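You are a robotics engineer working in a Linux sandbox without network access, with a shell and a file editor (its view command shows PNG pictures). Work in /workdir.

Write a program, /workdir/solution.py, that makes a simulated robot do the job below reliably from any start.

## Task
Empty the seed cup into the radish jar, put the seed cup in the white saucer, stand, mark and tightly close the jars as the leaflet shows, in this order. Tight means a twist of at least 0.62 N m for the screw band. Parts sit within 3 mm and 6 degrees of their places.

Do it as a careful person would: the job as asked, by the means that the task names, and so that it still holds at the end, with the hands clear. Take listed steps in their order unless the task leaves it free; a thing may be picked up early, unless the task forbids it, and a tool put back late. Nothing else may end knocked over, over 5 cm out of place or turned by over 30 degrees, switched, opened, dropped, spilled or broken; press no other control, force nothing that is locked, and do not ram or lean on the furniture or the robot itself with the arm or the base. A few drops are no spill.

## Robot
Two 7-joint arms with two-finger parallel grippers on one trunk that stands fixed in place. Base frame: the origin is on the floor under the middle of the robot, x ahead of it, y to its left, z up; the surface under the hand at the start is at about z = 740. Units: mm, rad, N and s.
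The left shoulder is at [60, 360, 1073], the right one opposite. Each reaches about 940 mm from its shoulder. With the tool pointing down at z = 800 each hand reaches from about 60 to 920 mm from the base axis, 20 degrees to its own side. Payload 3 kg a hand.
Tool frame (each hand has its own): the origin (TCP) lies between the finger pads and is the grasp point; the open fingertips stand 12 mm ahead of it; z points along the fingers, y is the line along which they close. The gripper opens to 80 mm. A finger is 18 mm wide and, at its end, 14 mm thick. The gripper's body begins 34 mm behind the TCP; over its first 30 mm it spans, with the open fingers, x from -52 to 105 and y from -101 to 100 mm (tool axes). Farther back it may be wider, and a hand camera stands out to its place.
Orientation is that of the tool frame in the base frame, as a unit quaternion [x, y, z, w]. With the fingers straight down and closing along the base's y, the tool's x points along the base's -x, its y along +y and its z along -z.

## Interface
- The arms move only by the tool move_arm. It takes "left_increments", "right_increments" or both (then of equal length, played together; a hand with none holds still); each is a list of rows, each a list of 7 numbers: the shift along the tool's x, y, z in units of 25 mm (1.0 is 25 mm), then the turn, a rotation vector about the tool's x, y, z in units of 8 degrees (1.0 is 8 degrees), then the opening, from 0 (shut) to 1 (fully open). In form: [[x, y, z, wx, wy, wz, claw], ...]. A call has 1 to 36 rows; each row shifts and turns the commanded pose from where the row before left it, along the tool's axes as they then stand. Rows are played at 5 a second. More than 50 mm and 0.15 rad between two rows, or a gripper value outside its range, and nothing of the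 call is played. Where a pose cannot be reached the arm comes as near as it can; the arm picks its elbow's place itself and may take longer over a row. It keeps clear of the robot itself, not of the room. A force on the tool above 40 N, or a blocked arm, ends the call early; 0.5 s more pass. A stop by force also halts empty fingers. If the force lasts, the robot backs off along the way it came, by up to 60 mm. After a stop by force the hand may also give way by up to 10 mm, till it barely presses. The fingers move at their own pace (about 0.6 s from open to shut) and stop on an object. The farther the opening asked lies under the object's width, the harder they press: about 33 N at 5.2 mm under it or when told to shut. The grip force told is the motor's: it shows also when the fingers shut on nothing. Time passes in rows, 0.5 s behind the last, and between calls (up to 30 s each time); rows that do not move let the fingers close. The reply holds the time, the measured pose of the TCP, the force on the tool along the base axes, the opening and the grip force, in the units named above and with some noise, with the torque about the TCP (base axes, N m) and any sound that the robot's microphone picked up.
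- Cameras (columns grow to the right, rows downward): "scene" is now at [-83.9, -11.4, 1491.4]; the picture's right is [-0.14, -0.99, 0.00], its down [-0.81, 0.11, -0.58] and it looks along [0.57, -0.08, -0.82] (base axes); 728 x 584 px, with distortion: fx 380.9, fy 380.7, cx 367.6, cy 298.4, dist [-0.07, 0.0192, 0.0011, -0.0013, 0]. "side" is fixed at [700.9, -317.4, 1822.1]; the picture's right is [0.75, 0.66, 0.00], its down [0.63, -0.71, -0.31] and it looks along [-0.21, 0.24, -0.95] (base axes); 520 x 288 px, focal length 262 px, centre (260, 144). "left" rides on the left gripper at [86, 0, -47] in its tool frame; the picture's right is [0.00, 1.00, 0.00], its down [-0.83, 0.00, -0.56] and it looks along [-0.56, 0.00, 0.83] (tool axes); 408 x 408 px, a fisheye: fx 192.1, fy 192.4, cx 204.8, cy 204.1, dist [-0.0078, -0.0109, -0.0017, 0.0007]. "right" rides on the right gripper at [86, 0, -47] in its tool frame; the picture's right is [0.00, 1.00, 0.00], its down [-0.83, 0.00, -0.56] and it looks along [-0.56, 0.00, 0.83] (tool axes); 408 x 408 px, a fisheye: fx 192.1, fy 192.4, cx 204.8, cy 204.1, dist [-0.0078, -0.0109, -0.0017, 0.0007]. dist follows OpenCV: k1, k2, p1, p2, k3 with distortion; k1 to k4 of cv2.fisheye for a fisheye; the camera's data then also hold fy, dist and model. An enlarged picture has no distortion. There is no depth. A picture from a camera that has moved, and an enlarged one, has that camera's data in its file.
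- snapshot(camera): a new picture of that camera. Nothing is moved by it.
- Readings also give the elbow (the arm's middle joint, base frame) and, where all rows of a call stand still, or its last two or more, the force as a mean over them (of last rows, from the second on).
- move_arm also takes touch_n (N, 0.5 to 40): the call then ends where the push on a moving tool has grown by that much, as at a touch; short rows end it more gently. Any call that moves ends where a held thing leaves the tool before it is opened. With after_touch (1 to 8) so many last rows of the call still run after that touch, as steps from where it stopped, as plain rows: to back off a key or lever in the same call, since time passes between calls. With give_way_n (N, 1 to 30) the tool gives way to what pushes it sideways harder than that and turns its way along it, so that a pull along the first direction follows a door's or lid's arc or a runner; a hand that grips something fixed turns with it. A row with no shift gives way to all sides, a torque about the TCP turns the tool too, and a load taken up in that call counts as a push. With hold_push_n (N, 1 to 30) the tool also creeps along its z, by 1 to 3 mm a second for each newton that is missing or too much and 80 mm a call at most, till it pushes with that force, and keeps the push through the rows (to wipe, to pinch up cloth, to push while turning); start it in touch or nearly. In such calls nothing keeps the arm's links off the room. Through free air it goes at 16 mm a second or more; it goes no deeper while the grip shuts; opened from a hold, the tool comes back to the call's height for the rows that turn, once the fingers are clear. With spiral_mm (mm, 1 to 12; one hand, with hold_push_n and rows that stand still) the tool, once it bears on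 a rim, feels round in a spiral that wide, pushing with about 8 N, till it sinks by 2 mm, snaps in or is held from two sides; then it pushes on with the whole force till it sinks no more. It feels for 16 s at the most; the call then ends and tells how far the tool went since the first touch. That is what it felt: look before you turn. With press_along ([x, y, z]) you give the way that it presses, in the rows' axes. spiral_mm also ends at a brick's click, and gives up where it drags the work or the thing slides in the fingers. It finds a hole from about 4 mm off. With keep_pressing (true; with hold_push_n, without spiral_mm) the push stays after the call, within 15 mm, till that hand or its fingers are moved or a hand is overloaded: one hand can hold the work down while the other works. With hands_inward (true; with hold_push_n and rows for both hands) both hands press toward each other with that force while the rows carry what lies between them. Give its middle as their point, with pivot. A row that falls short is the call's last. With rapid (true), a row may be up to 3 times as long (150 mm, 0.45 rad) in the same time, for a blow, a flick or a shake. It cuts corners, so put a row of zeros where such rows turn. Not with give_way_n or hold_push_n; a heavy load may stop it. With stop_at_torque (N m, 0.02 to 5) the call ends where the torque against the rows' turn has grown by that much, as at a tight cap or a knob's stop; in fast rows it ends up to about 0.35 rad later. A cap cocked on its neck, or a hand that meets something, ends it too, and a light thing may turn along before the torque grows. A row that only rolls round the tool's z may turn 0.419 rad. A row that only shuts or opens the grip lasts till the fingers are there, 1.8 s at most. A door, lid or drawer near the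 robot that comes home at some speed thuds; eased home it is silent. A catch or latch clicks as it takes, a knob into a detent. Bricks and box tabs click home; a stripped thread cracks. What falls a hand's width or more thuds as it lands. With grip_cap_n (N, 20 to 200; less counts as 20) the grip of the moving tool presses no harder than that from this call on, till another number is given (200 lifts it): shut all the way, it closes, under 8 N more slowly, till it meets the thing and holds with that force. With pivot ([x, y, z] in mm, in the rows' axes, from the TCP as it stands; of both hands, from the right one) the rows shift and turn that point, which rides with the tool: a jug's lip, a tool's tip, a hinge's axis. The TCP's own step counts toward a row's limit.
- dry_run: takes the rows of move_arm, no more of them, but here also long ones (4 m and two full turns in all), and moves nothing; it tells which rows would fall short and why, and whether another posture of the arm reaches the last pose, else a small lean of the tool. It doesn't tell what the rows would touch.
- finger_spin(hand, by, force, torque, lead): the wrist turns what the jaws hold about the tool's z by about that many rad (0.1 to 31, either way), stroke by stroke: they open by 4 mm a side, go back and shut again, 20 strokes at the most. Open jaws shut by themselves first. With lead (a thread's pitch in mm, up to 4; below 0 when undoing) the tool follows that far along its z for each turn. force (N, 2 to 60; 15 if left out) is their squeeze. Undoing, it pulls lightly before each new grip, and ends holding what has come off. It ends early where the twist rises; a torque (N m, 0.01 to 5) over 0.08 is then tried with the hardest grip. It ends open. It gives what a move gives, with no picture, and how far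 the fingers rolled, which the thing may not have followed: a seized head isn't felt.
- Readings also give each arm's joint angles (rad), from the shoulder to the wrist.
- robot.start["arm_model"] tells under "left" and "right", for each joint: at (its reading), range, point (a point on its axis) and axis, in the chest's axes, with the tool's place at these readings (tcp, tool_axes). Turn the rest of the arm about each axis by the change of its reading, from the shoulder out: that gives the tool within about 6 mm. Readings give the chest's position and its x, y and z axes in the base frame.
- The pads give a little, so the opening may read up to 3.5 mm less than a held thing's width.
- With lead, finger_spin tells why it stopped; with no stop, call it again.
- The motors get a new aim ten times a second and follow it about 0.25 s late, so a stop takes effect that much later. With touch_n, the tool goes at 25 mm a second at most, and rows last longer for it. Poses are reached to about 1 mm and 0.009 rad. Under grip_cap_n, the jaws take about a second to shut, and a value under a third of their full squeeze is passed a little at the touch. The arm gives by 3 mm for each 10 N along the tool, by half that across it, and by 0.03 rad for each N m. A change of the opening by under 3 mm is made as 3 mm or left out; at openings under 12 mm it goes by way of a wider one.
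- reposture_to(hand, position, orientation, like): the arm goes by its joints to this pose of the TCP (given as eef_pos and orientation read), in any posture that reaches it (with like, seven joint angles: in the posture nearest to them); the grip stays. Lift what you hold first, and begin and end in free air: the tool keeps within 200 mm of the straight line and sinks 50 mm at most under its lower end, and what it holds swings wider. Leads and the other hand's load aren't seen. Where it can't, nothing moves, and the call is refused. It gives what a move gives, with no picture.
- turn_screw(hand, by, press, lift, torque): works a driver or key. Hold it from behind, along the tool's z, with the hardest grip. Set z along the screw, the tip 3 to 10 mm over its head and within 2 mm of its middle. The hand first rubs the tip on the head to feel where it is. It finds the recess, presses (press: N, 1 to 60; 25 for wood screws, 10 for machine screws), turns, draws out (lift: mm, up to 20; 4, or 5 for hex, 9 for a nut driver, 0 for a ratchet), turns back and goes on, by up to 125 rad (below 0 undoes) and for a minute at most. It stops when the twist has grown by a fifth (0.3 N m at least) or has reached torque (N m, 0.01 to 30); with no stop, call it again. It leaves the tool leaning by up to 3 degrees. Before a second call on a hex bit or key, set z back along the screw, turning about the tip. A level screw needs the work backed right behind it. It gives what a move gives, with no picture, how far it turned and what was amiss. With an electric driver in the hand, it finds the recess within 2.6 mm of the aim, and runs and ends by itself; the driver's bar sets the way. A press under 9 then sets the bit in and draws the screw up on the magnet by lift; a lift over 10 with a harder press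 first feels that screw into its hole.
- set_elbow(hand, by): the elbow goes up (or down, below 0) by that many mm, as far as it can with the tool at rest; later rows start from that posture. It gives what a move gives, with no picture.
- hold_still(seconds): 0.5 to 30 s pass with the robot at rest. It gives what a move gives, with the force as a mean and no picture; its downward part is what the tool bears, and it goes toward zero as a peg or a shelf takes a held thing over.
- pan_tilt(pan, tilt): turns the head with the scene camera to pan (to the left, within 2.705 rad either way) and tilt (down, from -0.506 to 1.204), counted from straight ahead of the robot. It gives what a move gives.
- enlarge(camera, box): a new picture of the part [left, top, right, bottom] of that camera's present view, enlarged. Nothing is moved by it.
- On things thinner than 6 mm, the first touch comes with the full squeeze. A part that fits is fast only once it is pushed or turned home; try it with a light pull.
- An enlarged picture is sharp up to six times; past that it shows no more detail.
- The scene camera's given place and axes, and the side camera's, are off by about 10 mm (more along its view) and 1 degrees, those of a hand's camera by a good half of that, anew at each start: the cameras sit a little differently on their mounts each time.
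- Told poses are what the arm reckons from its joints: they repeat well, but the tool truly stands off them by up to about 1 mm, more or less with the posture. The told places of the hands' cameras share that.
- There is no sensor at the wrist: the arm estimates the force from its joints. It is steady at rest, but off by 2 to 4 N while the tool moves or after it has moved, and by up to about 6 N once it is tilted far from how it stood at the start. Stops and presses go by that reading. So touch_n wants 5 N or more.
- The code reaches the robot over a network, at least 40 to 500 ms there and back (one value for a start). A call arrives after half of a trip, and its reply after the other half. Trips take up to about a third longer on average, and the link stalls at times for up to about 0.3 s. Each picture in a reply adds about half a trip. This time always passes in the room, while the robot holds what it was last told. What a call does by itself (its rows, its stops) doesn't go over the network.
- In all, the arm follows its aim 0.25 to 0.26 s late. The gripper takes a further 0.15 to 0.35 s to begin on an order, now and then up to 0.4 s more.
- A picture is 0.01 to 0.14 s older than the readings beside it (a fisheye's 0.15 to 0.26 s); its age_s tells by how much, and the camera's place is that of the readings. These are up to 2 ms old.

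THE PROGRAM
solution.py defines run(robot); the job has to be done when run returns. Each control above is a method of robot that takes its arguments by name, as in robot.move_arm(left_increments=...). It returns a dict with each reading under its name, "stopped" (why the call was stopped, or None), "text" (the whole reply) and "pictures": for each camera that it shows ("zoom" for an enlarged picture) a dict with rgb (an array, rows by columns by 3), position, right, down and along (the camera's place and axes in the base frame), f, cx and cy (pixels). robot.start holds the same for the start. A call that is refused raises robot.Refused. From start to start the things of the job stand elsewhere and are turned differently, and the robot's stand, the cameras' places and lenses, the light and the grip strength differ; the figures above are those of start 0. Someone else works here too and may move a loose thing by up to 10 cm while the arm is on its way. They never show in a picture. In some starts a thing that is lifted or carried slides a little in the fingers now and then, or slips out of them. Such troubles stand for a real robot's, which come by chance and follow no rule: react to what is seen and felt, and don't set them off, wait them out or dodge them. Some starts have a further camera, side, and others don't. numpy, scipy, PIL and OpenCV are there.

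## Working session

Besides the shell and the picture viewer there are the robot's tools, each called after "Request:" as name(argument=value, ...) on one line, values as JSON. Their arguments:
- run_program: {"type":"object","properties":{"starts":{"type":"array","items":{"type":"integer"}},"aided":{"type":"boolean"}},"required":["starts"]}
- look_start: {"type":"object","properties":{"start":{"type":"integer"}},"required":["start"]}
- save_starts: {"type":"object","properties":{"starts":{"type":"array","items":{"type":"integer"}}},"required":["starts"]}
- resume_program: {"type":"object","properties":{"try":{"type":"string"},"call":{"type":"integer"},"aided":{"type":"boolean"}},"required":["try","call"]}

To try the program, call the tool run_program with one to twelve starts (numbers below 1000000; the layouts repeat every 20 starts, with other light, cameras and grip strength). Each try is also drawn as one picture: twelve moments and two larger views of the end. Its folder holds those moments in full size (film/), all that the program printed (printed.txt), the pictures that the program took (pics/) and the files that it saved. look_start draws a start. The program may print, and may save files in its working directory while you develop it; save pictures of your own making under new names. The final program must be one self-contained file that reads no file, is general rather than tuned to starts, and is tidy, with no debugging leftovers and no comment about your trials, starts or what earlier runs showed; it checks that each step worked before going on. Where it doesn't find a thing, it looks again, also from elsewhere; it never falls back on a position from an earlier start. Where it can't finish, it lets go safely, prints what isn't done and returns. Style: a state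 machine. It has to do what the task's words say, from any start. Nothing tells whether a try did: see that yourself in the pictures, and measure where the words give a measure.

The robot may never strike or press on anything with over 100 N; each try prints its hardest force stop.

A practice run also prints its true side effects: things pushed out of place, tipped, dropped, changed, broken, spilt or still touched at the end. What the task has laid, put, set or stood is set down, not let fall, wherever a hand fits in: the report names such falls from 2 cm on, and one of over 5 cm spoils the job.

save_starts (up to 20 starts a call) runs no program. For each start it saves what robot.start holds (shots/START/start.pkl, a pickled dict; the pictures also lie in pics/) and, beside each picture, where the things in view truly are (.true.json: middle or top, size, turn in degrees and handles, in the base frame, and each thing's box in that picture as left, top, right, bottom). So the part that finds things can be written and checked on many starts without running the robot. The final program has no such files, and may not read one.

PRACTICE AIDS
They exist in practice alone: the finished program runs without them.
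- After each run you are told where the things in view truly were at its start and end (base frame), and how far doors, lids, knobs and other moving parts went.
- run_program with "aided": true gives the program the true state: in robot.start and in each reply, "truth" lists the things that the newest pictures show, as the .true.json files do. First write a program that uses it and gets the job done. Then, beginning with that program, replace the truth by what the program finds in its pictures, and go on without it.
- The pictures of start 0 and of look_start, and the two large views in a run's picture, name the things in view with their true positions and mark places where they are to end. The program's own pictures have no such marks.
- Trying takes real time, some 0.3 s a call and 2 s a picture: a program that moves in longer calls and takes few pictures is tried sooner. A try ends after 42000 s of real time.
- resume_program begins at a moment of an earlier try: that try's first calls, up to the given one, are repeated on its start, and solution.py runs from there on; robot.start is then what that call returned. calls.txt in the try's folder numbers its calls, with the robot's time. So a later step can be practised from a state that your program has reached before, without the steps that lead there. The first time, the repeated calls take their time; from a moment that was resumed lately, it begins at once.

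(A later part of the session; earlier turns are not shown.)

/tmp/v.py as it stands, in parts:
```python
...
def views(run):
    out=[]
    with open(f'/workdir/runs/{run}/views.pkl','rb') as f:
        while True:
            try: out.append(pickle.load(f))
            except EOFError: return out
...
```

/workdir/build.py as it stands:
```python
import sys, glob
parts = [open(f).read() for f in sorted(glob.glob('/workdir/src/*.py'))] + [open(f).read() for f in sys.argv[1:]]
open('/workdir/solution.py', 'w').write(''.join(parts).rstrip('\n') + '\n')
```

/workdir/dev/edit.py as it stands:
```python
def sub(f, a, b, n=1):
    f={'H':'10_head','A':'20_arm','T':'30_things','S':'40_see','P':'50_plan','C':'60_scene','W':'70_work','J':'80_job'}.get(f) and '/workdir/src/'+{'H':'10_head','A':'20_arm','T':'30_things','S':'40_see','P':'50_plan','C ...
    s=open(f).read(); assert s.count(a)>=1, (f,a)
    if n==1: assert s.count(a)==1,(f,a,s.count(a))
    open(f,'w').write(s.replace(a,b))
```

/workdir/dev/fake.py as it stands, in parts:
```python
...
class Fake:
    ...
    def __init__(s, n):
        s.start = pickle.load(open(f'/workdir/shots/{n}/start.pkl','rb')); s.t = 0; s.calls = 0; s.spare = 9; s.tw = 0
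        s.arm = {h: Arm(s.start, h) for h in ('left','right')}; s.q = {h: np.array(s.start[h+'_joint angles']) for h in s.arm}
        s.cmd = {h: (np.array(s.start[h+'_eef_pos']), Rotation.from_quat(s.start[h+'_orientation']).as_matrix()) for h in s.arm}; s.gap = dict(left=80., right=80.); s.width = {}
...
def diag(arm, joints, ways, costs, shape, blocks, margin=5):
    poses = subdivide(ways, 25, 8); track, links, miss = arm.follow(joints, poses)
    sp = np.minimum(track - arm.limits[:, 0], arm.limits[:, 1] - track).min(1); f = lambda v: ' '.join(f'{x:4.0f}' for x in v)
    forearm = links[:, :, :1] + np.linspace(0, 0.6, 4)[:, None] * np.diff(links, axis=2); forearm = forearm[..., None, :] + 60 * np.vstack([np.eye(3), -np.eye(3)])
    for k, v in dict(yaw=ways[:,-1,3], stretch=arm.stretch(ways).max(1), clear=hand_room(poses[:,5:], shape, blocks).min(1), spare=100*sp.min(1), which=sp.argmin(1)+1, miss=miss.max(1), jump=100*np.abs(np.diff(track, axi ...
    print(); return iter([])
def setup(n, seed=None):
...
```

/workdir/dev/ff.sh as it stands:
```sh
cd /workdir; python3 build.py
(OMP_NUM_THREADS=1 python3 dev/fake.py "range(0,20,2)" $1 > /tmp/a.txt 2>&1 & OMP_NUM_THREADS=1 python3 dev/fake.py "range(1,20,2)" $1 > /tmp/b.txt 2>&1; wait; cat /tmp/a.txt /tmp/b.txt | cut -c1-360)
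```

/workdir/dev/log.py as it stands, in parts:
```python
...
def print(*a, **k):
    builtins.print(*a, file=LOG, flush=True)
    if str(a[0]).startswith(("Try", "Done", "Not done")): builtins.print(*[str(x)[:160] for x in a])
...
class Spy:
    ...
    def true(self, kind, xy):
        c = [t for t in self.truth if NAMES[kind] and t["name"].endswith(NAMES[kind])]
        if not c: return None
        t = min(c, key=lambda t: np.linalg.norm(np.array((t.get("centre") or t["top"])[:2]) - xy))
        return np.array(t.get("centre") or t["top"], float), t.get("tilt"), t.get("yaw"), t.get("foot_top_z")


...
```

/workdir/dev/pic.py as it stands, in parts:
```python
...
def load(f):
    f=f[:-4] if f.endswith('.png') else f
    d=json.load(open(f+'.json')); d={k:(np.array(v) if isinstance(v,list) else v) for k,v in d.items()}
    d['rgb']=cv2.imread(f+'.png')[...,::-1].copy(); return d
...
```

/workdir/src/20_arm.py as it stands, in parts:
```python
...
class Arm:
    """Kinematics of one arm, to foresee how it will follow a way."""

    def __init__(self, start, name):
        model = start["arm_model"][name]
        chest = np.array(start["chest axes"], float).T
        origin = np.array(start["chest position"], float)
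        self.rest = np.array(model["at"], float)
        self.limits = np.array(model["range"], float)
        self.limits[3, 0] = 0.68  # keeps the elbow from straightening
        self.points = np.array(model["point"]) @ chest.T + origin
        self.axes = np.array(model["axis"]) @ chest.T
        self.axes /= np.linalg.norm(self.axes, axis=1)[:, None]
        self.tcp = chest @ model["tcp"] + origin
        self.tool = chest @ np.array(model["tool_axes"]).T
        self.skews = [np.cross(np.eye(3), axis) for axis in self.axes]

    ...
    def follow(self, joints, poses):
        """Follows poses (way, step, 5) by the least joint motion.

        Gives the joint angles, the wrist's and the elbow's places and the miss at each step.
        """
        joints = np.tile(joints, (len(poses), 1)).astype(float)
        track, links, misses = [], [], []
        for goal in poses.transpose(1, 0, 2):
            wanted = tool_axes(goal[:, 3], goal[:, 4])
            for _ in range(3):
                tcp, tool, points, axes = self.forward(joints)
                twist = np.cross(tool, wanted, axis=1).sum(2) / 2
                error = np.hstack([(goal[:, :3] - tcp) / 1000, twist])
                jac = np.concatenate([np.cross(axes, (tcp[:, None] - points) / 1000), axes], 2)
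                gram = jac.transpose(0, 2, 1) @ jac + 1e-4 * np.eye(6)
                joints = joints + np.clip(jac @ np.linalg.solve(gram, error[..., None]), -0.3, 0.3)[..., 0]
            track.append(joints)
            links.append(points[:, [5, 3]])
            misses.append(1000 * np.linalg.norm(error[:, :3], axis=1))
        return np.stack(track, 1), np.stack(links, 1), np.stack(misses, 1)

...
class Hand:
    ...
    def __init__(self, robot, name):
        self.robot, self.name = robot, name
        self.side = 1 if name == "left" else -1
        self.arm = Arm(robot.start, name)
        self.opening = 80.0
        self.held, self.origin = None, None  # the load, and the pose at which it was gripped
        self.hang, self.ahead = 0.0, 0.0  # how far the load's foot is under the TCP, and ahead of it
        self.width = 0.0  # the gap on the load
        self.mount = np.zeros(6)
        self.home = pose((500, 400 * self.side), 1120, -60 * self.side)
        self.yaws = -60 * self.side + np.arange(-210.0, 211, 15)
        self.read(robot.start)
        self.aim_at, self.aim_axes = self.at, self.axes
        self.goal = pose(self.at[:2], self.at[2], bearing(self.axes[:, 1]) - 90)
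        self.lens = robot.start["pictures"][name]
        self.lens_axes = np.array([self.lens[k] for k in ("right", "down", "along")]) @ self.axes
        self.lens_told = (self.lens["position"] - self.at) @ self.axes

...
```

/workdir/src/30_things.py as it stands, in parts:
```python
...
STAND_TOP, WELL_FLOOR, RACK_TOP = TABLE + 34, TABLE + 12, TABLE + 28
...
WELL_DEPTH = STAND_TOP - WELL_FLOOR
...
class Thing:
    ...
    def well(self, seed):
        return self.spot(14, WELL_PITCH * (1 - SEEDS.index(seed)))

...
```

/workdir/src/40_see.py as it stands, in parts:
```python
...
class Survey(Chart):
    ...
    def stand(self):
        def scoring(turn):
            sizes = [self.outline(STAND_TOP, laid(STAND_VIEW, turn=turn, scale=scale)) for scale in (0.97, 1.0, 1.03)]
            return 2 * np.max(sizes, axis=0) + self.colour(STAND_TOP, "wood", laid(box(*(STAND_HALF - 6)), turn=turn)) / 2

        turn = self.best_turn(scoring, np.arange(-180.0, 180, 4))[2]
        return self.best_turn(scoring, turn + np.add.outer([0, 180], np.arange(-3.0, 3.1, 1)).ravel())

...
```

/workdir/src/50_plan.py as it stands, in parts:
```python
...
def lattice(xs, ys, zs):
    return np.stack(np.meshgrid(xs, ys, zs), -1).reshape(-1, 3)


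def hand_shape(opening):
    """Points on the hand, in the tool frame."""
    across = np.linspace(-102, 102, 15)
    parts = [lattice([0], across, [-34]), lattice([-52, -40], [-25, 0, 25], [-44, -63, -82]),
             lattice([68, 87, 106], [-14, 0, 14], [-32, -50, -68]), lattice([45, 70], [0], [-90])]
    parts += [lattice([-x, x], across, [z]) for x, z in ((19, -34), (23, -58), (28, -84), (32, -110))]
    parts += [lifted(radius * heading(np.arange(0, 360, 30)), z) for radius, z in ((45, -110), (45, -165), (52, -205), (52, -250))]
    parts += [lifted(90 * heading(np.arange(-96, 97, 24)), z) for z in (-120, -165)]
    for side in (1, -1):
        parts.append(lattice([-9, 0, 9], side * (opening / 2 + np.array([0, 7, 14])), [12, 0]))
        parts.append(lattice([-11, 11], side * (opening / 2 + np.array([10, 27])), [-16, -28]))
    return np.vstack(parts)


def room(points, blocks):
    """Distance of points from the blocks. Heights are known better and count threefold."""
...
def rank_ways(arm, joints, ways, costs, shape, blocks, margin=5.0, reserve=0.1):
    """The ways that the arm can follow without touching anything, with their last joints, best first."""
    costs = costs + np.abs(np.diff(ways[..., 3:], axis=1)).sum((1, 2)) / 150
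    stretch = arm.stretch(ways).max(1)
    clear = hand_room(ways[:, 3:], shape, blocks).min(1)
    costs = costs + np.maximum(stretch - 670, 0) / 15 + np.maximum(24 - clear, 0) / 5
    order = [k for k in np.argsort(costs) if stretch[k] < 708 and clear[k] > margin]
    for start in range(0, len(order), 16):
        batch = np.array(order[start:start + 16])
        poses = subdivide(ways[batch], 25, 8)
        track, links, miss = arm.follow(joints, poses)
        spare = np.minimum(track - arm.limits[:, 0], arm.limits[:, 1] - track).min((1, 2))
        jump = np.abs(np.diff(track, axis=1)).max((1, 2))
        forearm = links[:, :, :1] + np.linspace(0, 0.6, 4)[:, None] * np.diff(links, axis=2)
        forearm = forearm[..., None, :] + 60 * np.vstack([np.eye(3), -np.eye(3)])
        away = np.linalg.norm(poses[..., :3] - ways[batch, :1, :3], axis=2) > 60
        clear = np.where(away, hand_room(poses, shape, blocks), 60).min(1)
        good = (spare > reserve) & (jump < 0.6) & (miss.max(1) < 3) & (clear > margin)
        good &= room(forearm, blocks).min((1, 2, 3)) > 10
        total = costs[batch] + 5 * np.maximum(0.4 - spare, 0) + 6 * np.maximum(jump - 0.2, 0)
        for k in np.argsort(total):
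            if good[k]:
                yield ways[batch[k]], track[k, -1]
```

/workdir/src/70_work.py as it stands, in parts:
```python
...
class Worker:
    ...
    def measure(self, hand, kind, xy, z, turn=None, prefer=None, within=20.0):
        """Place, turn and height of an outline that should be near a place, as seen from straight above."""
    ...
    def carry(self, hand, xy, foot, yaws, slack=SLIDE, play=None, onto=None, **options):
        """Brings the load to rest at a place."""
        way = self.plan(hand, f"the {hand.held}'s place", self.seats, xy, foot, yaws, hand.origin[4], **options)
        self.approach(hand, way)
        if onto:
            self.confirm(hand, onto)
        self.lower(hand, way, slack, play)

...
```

View /workdir/pics/bulge.png

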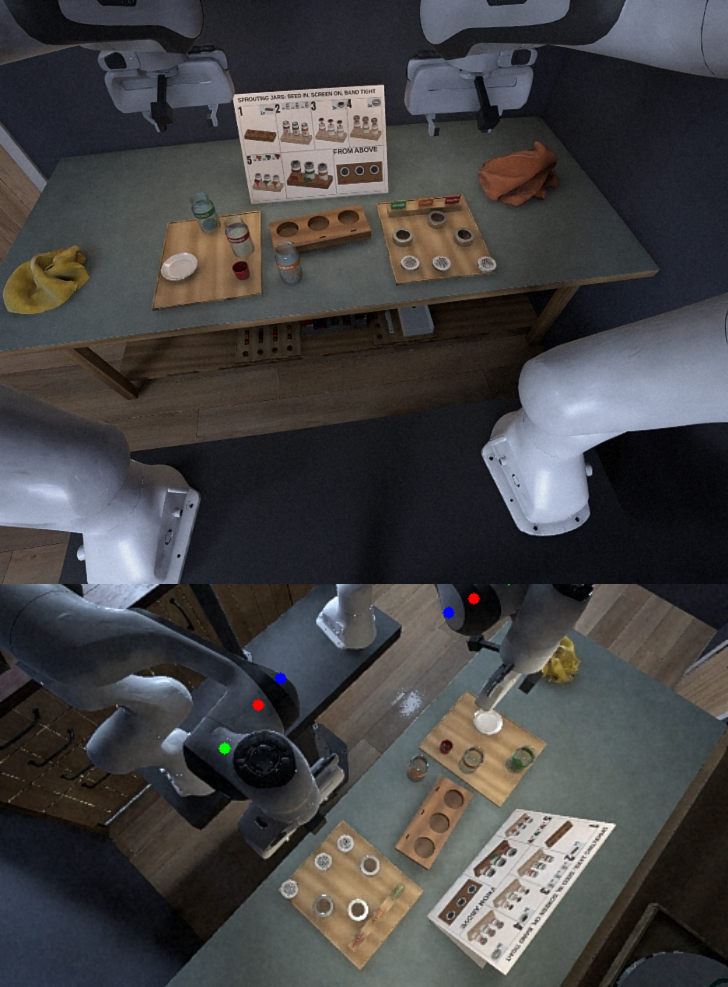

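```bash
cd /workdir/dev; cat > /tmp/ed.py <<'EOF'
from edit import sub
sub('A', '''    def __init__(self, start, name):
        model = start["arm_model"][name]
''', '''    def __init__(self, start, name):
        model = start["arm_model"][name]
        self.side = 1 if name == "left" else -1
''')
sub('A', '''        Gives the joint angles, the wrist's and the elbow's places and the miss at each step.''', '''        Gives the joint angles, points along the forearm and the miss at each step.''')
sub('A', '''            links.append(points[:, [5, 3]])
''', '''            wrist, elbow = points[:, 5], points[:, 3]
            housing = wrist - 78 * self.side * axes[:, 5]  # the forearm joins the wrist from the side
            links.append(np.stack([wrist, *(housing + share * (elbow - housing) for share in (0, 0.2, 0.4, 0.6))], 1))
''')
sub('A', '''        self.side = 1 if name == "left" else -1
        self.arm = Arm(robot.start, name)
''', '''        self.arm = Arm(robot.start, name)
        self.side = self.arm.side
''')
sub('P', '''        track, links, miss = arm.follow(joints, poses)
''', '''        track, forearm, miss = arm.follow(joints, poses)
''')
sub('P', '''        forearm = links[:, :, :1] + np.linspace(0, 0.6, 4)[:, None] * np.diff(links, axis=2)
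        forearm = forearm[..., None, :] + 60 * np.vstack([np.eye(3), -np.eye(3)])
''', '')
sub('P', '''room(forearm, blocks).min((1, 2, 3)) > 10''', '''room(forearm[..., None, :] + FOREARM_SHAPE, blocks).min((1, 2, 3)) > 10''')
sub('P', '''def hand_shape(opening):''', '''FOREARM_SHAPE = np.array([60 * way / np.linalg.norm(way) for way in lattice([-1, 0, 1], [-1, 0, 1], [-1, 0]) if way.any()])


def hand_shape(opening):''')
sub('/workdir/dev/fake.py', '''    forearm = links[:, :, :1] + np.linspace(0, 0.6, 4)[:, None] * np.diff(links, axis=2); forearm = forearm[..., None, :] + 60 * np.vstack([np.eye(3), -np.eye(3)])''', '''    forearm = links[..., None, :] + FOREARM_SHAPE''')
EOF
PYTHONPATH=/workdir/dev python3 /tmp/ed.py; cd ..; bash dev/ff.sh | cut -c1-200
```

```text
0 785s 472 calls cpu 8 stand ([697.0, -4.0], 8.0) -> [676.   6.] 8 ['@[676.0, 6.0]8'] Done.
2 777s 472 calls cpu 8 stand ([617.0, 8.0], 1.0) -> [628.   8.] 1 ['@[628.0, 8.0]1'] Done.
4 959s 559 calls cpu 15 stand ([620.0, 46.0], -117.0) -> [630.  46.] -117 ['@[625.0, 45.0]0', '@[630.0, 46.0]-117'] Done.
6 787s 474 calls cpu 8 stand ([683.0, -16.0], -3.0) -> [683.  -6.] -3 ['@[683.0, -6.0]-3'] Done.
8 1039s 609 calls cpu 18 stand ([794.0, 59.0], 96.0) -> [752.  59.] 121 ['@[685.0, 30.0]15', 'left radish closed jar:-60', 'left mung closed jar:-105', 'left lentil closed jar:-150', '@[752.0, 59.0]12
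10 809s 487 calls cpu 10 stand ([709.0, -9.0], 26.0) -> [678.  -9.] 1 ['@[678.0, -9.0]1'] Done.
12 783s 472 calls cpu 8 stand ([614.0, 45.0], 5.0) -> [614.  56.] 5 ['@[614.0, 56.0]5'] Done.
14 816s 491 calls cpu 15 stand ([613.0, 60.0], 82.0) -> [613.  60.] 82 [] Done.
16 916s 538 calls cpu 11 stand ([705.0, 46.0], 176.0) -> [694.  46.] -159 ['@[670.0, 45.0]45', '@[694.0, 46.0]-159'] Done.
18 940s 554 calls cpu 15 stand ([728.0, 39.0], -1.0) -> [696.  28.] 24 ['@[670.0, 15.0]0', '@[696.0, 28.0]24'] Done.
1 825s 492 calls cpu 13 stand ([615.0, -37.0], 104.0) -> [604. -37.] 79 ['@[604.0, -37.0]79'] Done.
3 915s 540 calls cpu 21 stand ([572.0, 3.0], -90.0) -> [572.   3.] -90 ['@[595.0, 0.0]45'] Done.
5 915s 540 calls cpu 26 stand ([556.0, -97.0], -90.0) -> [566. -97.] -90 ['@[640.0, -45.0]0', '@[566.0, -97.0]-90'] Done.
7 925s 541 calls cpu 11 stand ([601.0, -6.0], 141.0) -> [601.  -6.] 141 ['@[595.0, 0.0]90'] Done.
9 916s 541 calls cpu 12 stand ([676.0, 48.0], -175.0) -> [676.  48.] -162 ['@[670.0, 45.0]45', '@[676.0, 48.0]-162'] Done.
11 773s 471 calls cpu 8 stand ([643.0, -5.0], -16.0) -> [643.   6.] -4 ['@[643.0, 6.0]-4'] Done.
13 929s 541 calls cpu 14 stand ([776.0, 0.0], -117.0) -> [734.   0.] -142 ['@[685.0, 0.0]0', '@[734.0, 0.0]-142'] Done.
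15 757s 459 calls cpu 7 stand ([552.0, -12.0], 88.0) -> [552. -12.] 88 [] Done.
17 781s 472 calls cpu 8 stand ([712.0, 35.0], -4.0) -> [680.  14.] 8 ['@[680.0, 14.0]8'] Done.
19 963s 557 calls cpu 30 stand ([598.0, -81.0], -113.0) -> [598. -81.] -113 ['@[640.0, -45.0]0'] Done.
```

```bash
cd /workdir; python3 - <<'EOF'
import json,glob
for f in sorted(glob.glob('runs/066_start316/pics/*.true.json'))[:0]: print(f)
import pickle
f=open('runs/066_start316/views.pkl','rb'); last=None
try:
  while True:
    d=pickle.load(f)
    for t in d['truth']:
        if 'stand' in t['name']:
            c=(t.get('centre'),t.get('yaw'))
            if c!=last: print(d['n'],c); last=c
except EOFError: pass
EOF
sed -n 92,116p runs/066_start316/calls.txt | tr '\n' ';'; grep -n "stand" runs/066_start316/log.txt | head -20
```

```text
25 ([705.0, 46.0, 757.0], 86.0)
143 ([625.0, 45.0, 757.0], 0.0)
802 ([623.0, 44.0, 757.0], 84.0)
92 211.2 s enlarge;93 214.9 s move_arm;94 216.3 s move_arm;95 216.8 s enlarge;96 221.1 s move_arm;97 224.8 s move_arm;98 226.9 s reposture_to;99 227.4 s enlarge;100 228.2 s enlarge;101 244.3 s move_arm;102 249.7 s move_arm;103 250.9 s move_arm;104 252.1 s move_arm;105 253.3 s move_arm;106 255.6 s move_arm;107 257.3 s move_arm;108 258.8 s move_arm;109 260.4 s move_arm;110 261.9 s move_arm;111 263.5 s move_arm;112 267.8 s move_arm;113 268.4 s enlarge;114 269.2 s enlarge;115 284.5 s move_arm;116 285.9 s move_arm;23:[92 211s] bring the stand within reach
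24:Trying to bring the stand within reach: the left fingers are 0 mm apart, not on the stand
25:[114 268s] bring the stand within reach
27:[140 350s] stand the radish jar
35:[167 404s] stand the mung jar
43:[196 461s] stand the lentil jar
174:[771 1552s] put the stand back
```

```bash
cd /workdir; grep -h "^Trying.*\(left the tool\|mm apart\)" runs/0{49,52,66}_*/log.txt | sed -e 's/; the commanded.*//' -e 's/(right hand)//;s/(left hand)//' -e 's/radish\|mung\|lentil/X/g' | sort | uniq -c; grep -n -B6 -A16 "Trying to put a screen on the radish" runs/066_start303/log.txt | cut -c1-200;  grep -n -B6 -A10 "Trying to put a band on the radish" runs/066_start303/log.txt | cut -c1-200
```

```text
      2 Trying to bring the stand within reach: the left fingers are 0 mm apart, not on the stand
      1 Trying to put a band on the X jar: the right hand was stopped in row 19 : the held thing left the tool
      1 Trying to put a band on the X jar: the right hand was stopped in row 6 : the held thing left the tool
      1 Trying to put a band on the X jar: the right hand was stopped in row 7 : the held thing left the tool
      1 Trying to put a screen on the X jar: the right hand was stopped in row 12 : the held thing left the tool
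      1 Trying to put the X jar back: the right hand was stopped in row 3 : the held thing left the tool
      1 Trying to stand the X jar: the left hand was stopped in row 3 : the held thing left the tool
      1 Trying to stand the X jar: the left hand was stopped in row 6 : the held thing left the tool
      1 Trying to tighten the X jar: the right hand was stopped in row 4 : the held thing left the tool
52-[223 381s] put a screen on the radish jar
53-[227 388s]   sight screen h 195 aside 0 score 0.87 [ 490.9 -301.7] moved [-0.  -0.1] dz -0.6 err [-0.1  0.3] tilt 0
54-[233 398s]   sight screen h 68 aside 84 score 0.76 [ 491.1 -301. ] moved [0.2 0.7] dz 1.9 err [0.1 1. ] tilt 0
55-[238 404s]    took screen yaw 30 own [-0.   0.1] dz -11.8 tilt 0 gap 47.5 grip 19.5
56-   [239] heard: thud
57-   [239] stopped: stopped in row 12 (right hand): the held thing left the tool; the commanded pose is now the measured one
58:Trying to put a screen on the radish jar: the right hand was stopped in row 12 (right hand): the held thing left the tool; the commanded pose is now the measured one
59-[246 414s] put a screen on the radish jar
60-[249 422s]   sight screen h 198 aside 1 score 0.89 [ 533.8 -134.4] moved [0.6 0.1] dz -0.6 err [-0.2 -0.4] tilt 0
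61-[253 431s]   sight screen h 69 aside 85 score 0.84 [ 532.9 -132.5] moved [-0.9  1.9] dz 1.4 err [-1.1  1.5] tilt 0
62-[258 436s]    took screen yaw 90 own [ 0.3 -0.1] dz -12.3 tilt 0 gap 47.5 grip 17.9
63-[261 442s]   sight jar h 194 aside 1 score 0.87 [544.9  71.7] moved [0.5 0.1] dz 4.4 err [-0.1  0.7] tilt 0
64-[267 448s]    over screen yaw 90 own [0.5 0.2] dz -12.4 tilt 0 gap 47.5 grip 18.7
65-[268 451s]    landed [ 0.2 -0.2  0.3] 
66-[273 456s]   sight screen h 195 aside 2 score 0.91 [545.   71.9] moved [0.1 0.2] dz 0.8 err [-0.  -0.1] tilt 0
67-[273 456s] put a screen on the mung jar
68-[276 461s]   sight screen h 196 aside 1 score 0.86 [ 495.6 -389.7] moved [-0.3 -0.7] dz -0.6 err [-0.4  0.3] tilt 0
69-[282 472s]   sight screen h 69 aside 84 score 0.76 [ 495.6 -387.6] moved [-0.   2.1] dz 1.5 err [-0.4  2.4] tilt 0
70-[287 477s]    took screen yaw 60 own [0.4 0.7] dz -12.0 tilt 0 gap 47.1 grip 17.2
71-[290 483s]   sight jar h 195 aside 2 score 0.89 [605.5   9.6] moved [ 0.7 -0.2] dz 4.8 err [-0.5 -0.4] tilt 0
72-[296 490s]    over screen yaw 90 own [ 0.2 -0.1] dz -12.9 tilt 0 gap 47.1 grip 17.0
73-[297 493s]    landed [-0.7  0.   0.5] 
74-[302 498s]   sight screen h 195 aside 1 score 0.92 [604.7  10. ] moved [-0.8  0.5] dz 0.5 err [-0.3  0. ] tilt 0
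85-[335 542s]   sight upturned band h 195 aside 1 score 0.51 [ 585.6 -296.3] moved [-0.  0.] dz 1.0 err [-0.4  0.7] tilt 0
86-[336 542s]   sight band h 195 aside 1 score 0.80 [ 585.6 -296.4] moved [-0.  0.] dz 0.1 err [-0.4  0.6] tilt 0
87-[342 552s]   sight band h 69 aside 84 score 0.79 [ 585.8 -295.2] moved [0.2 1.2] dz 2.6 err [-0.2  1.8] tilt 0
88-[347 558s]    took band yaw 45 own [-0.4  0.8] dz -8.0 tilt 0 gap 55.2 grip 31.4
89-   [348] heard: thud
90-   [348] stopped: stopped in row 6 (right hand): the held thing left the tool; the commanded pose is now the measured one
91:Trying to put a band on the radish jar: the right hand was stopped in row 6 (right hand): the held thing left the tool; the commanded pose is now the measured one
92-[354 565s] put a band on the radish jar
93-[357 572s]   sight band h 195 aside 0 score 0.82 [ 587.7 -297.9] moved [ 1.1 -1.2] dz 0.5 err [-0.3  0.1] tilt 0
94-[358 572s]   sight upturned band h 194 aside 2 score 0.52 [ 587.8 -297.9] moved [ 0.1 -0.1] dz 1.2 err [-0.2  0.1] tilt 0
95-[359 572s]   sight band h 194 aside 2 score 0.81 [ 587.7 -297.8] moved [-0.  0.] dz 0.0 err [-0.3  0.2] tilt 0
96-[365 583s]   sight band h 69 aside 84 score 0.79 [ 588.1 -296.5] moved [0.4 1.4] dz 2.5 err [0.1 1.5] tilt 0
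97-[370 588s]    took band yaw 45 own [-0.1  0.6] dz -8.0 tilt 0 gap 55.2 grip 31.9
98-[373 596s]   sight screen h 195 aside 2 score 0.91 [544.9  71.4] moved [-0.  -0.4] dz 1.1 err [-0.1 -0.6] tilt 0
99-[379 602s]    over band yaw 222 own [-0.1  0.1] dz -7.4 tilt 1 gap 55.2 grip 32.2
100-[380 606s]    landed [0.7 0.8 4.7] 
101-[385 612s]    landed [ 0.4  0.1 -0.5] 
```

```bash
cd /workdir/dev; cat > /tmp/ed.py <<'EOF'
from edit import sub
sub('J', '''        xy, _, _ = self.measure(hand, "well", stand.well(seed), STAND_TOP, within=12)
        self.carry(hand, xy, WELL_FLOOR, hand.yaws, play=1.8, depth=WELL_DEPTH)
        stand.placed = True
''', '''        stand.placed = False  # it is looked for anew unless its well is seen
        xy, _, _ = self.measure(hand, "well", stand.well(seed), STAND_TOP, within=12)
        stand.placed = True
        self.carry(hand, xy, WELL_FLOOR, hand.yaws, play=1.8, depth=WELL_DEPTH)
''')
EOF
PYTHONPATH=/workdir/dev python3 /tmp/ed.py; cd ..; python3 build.py dev/log.py; python3 -c "import solution"
```

```text
(no output)
```

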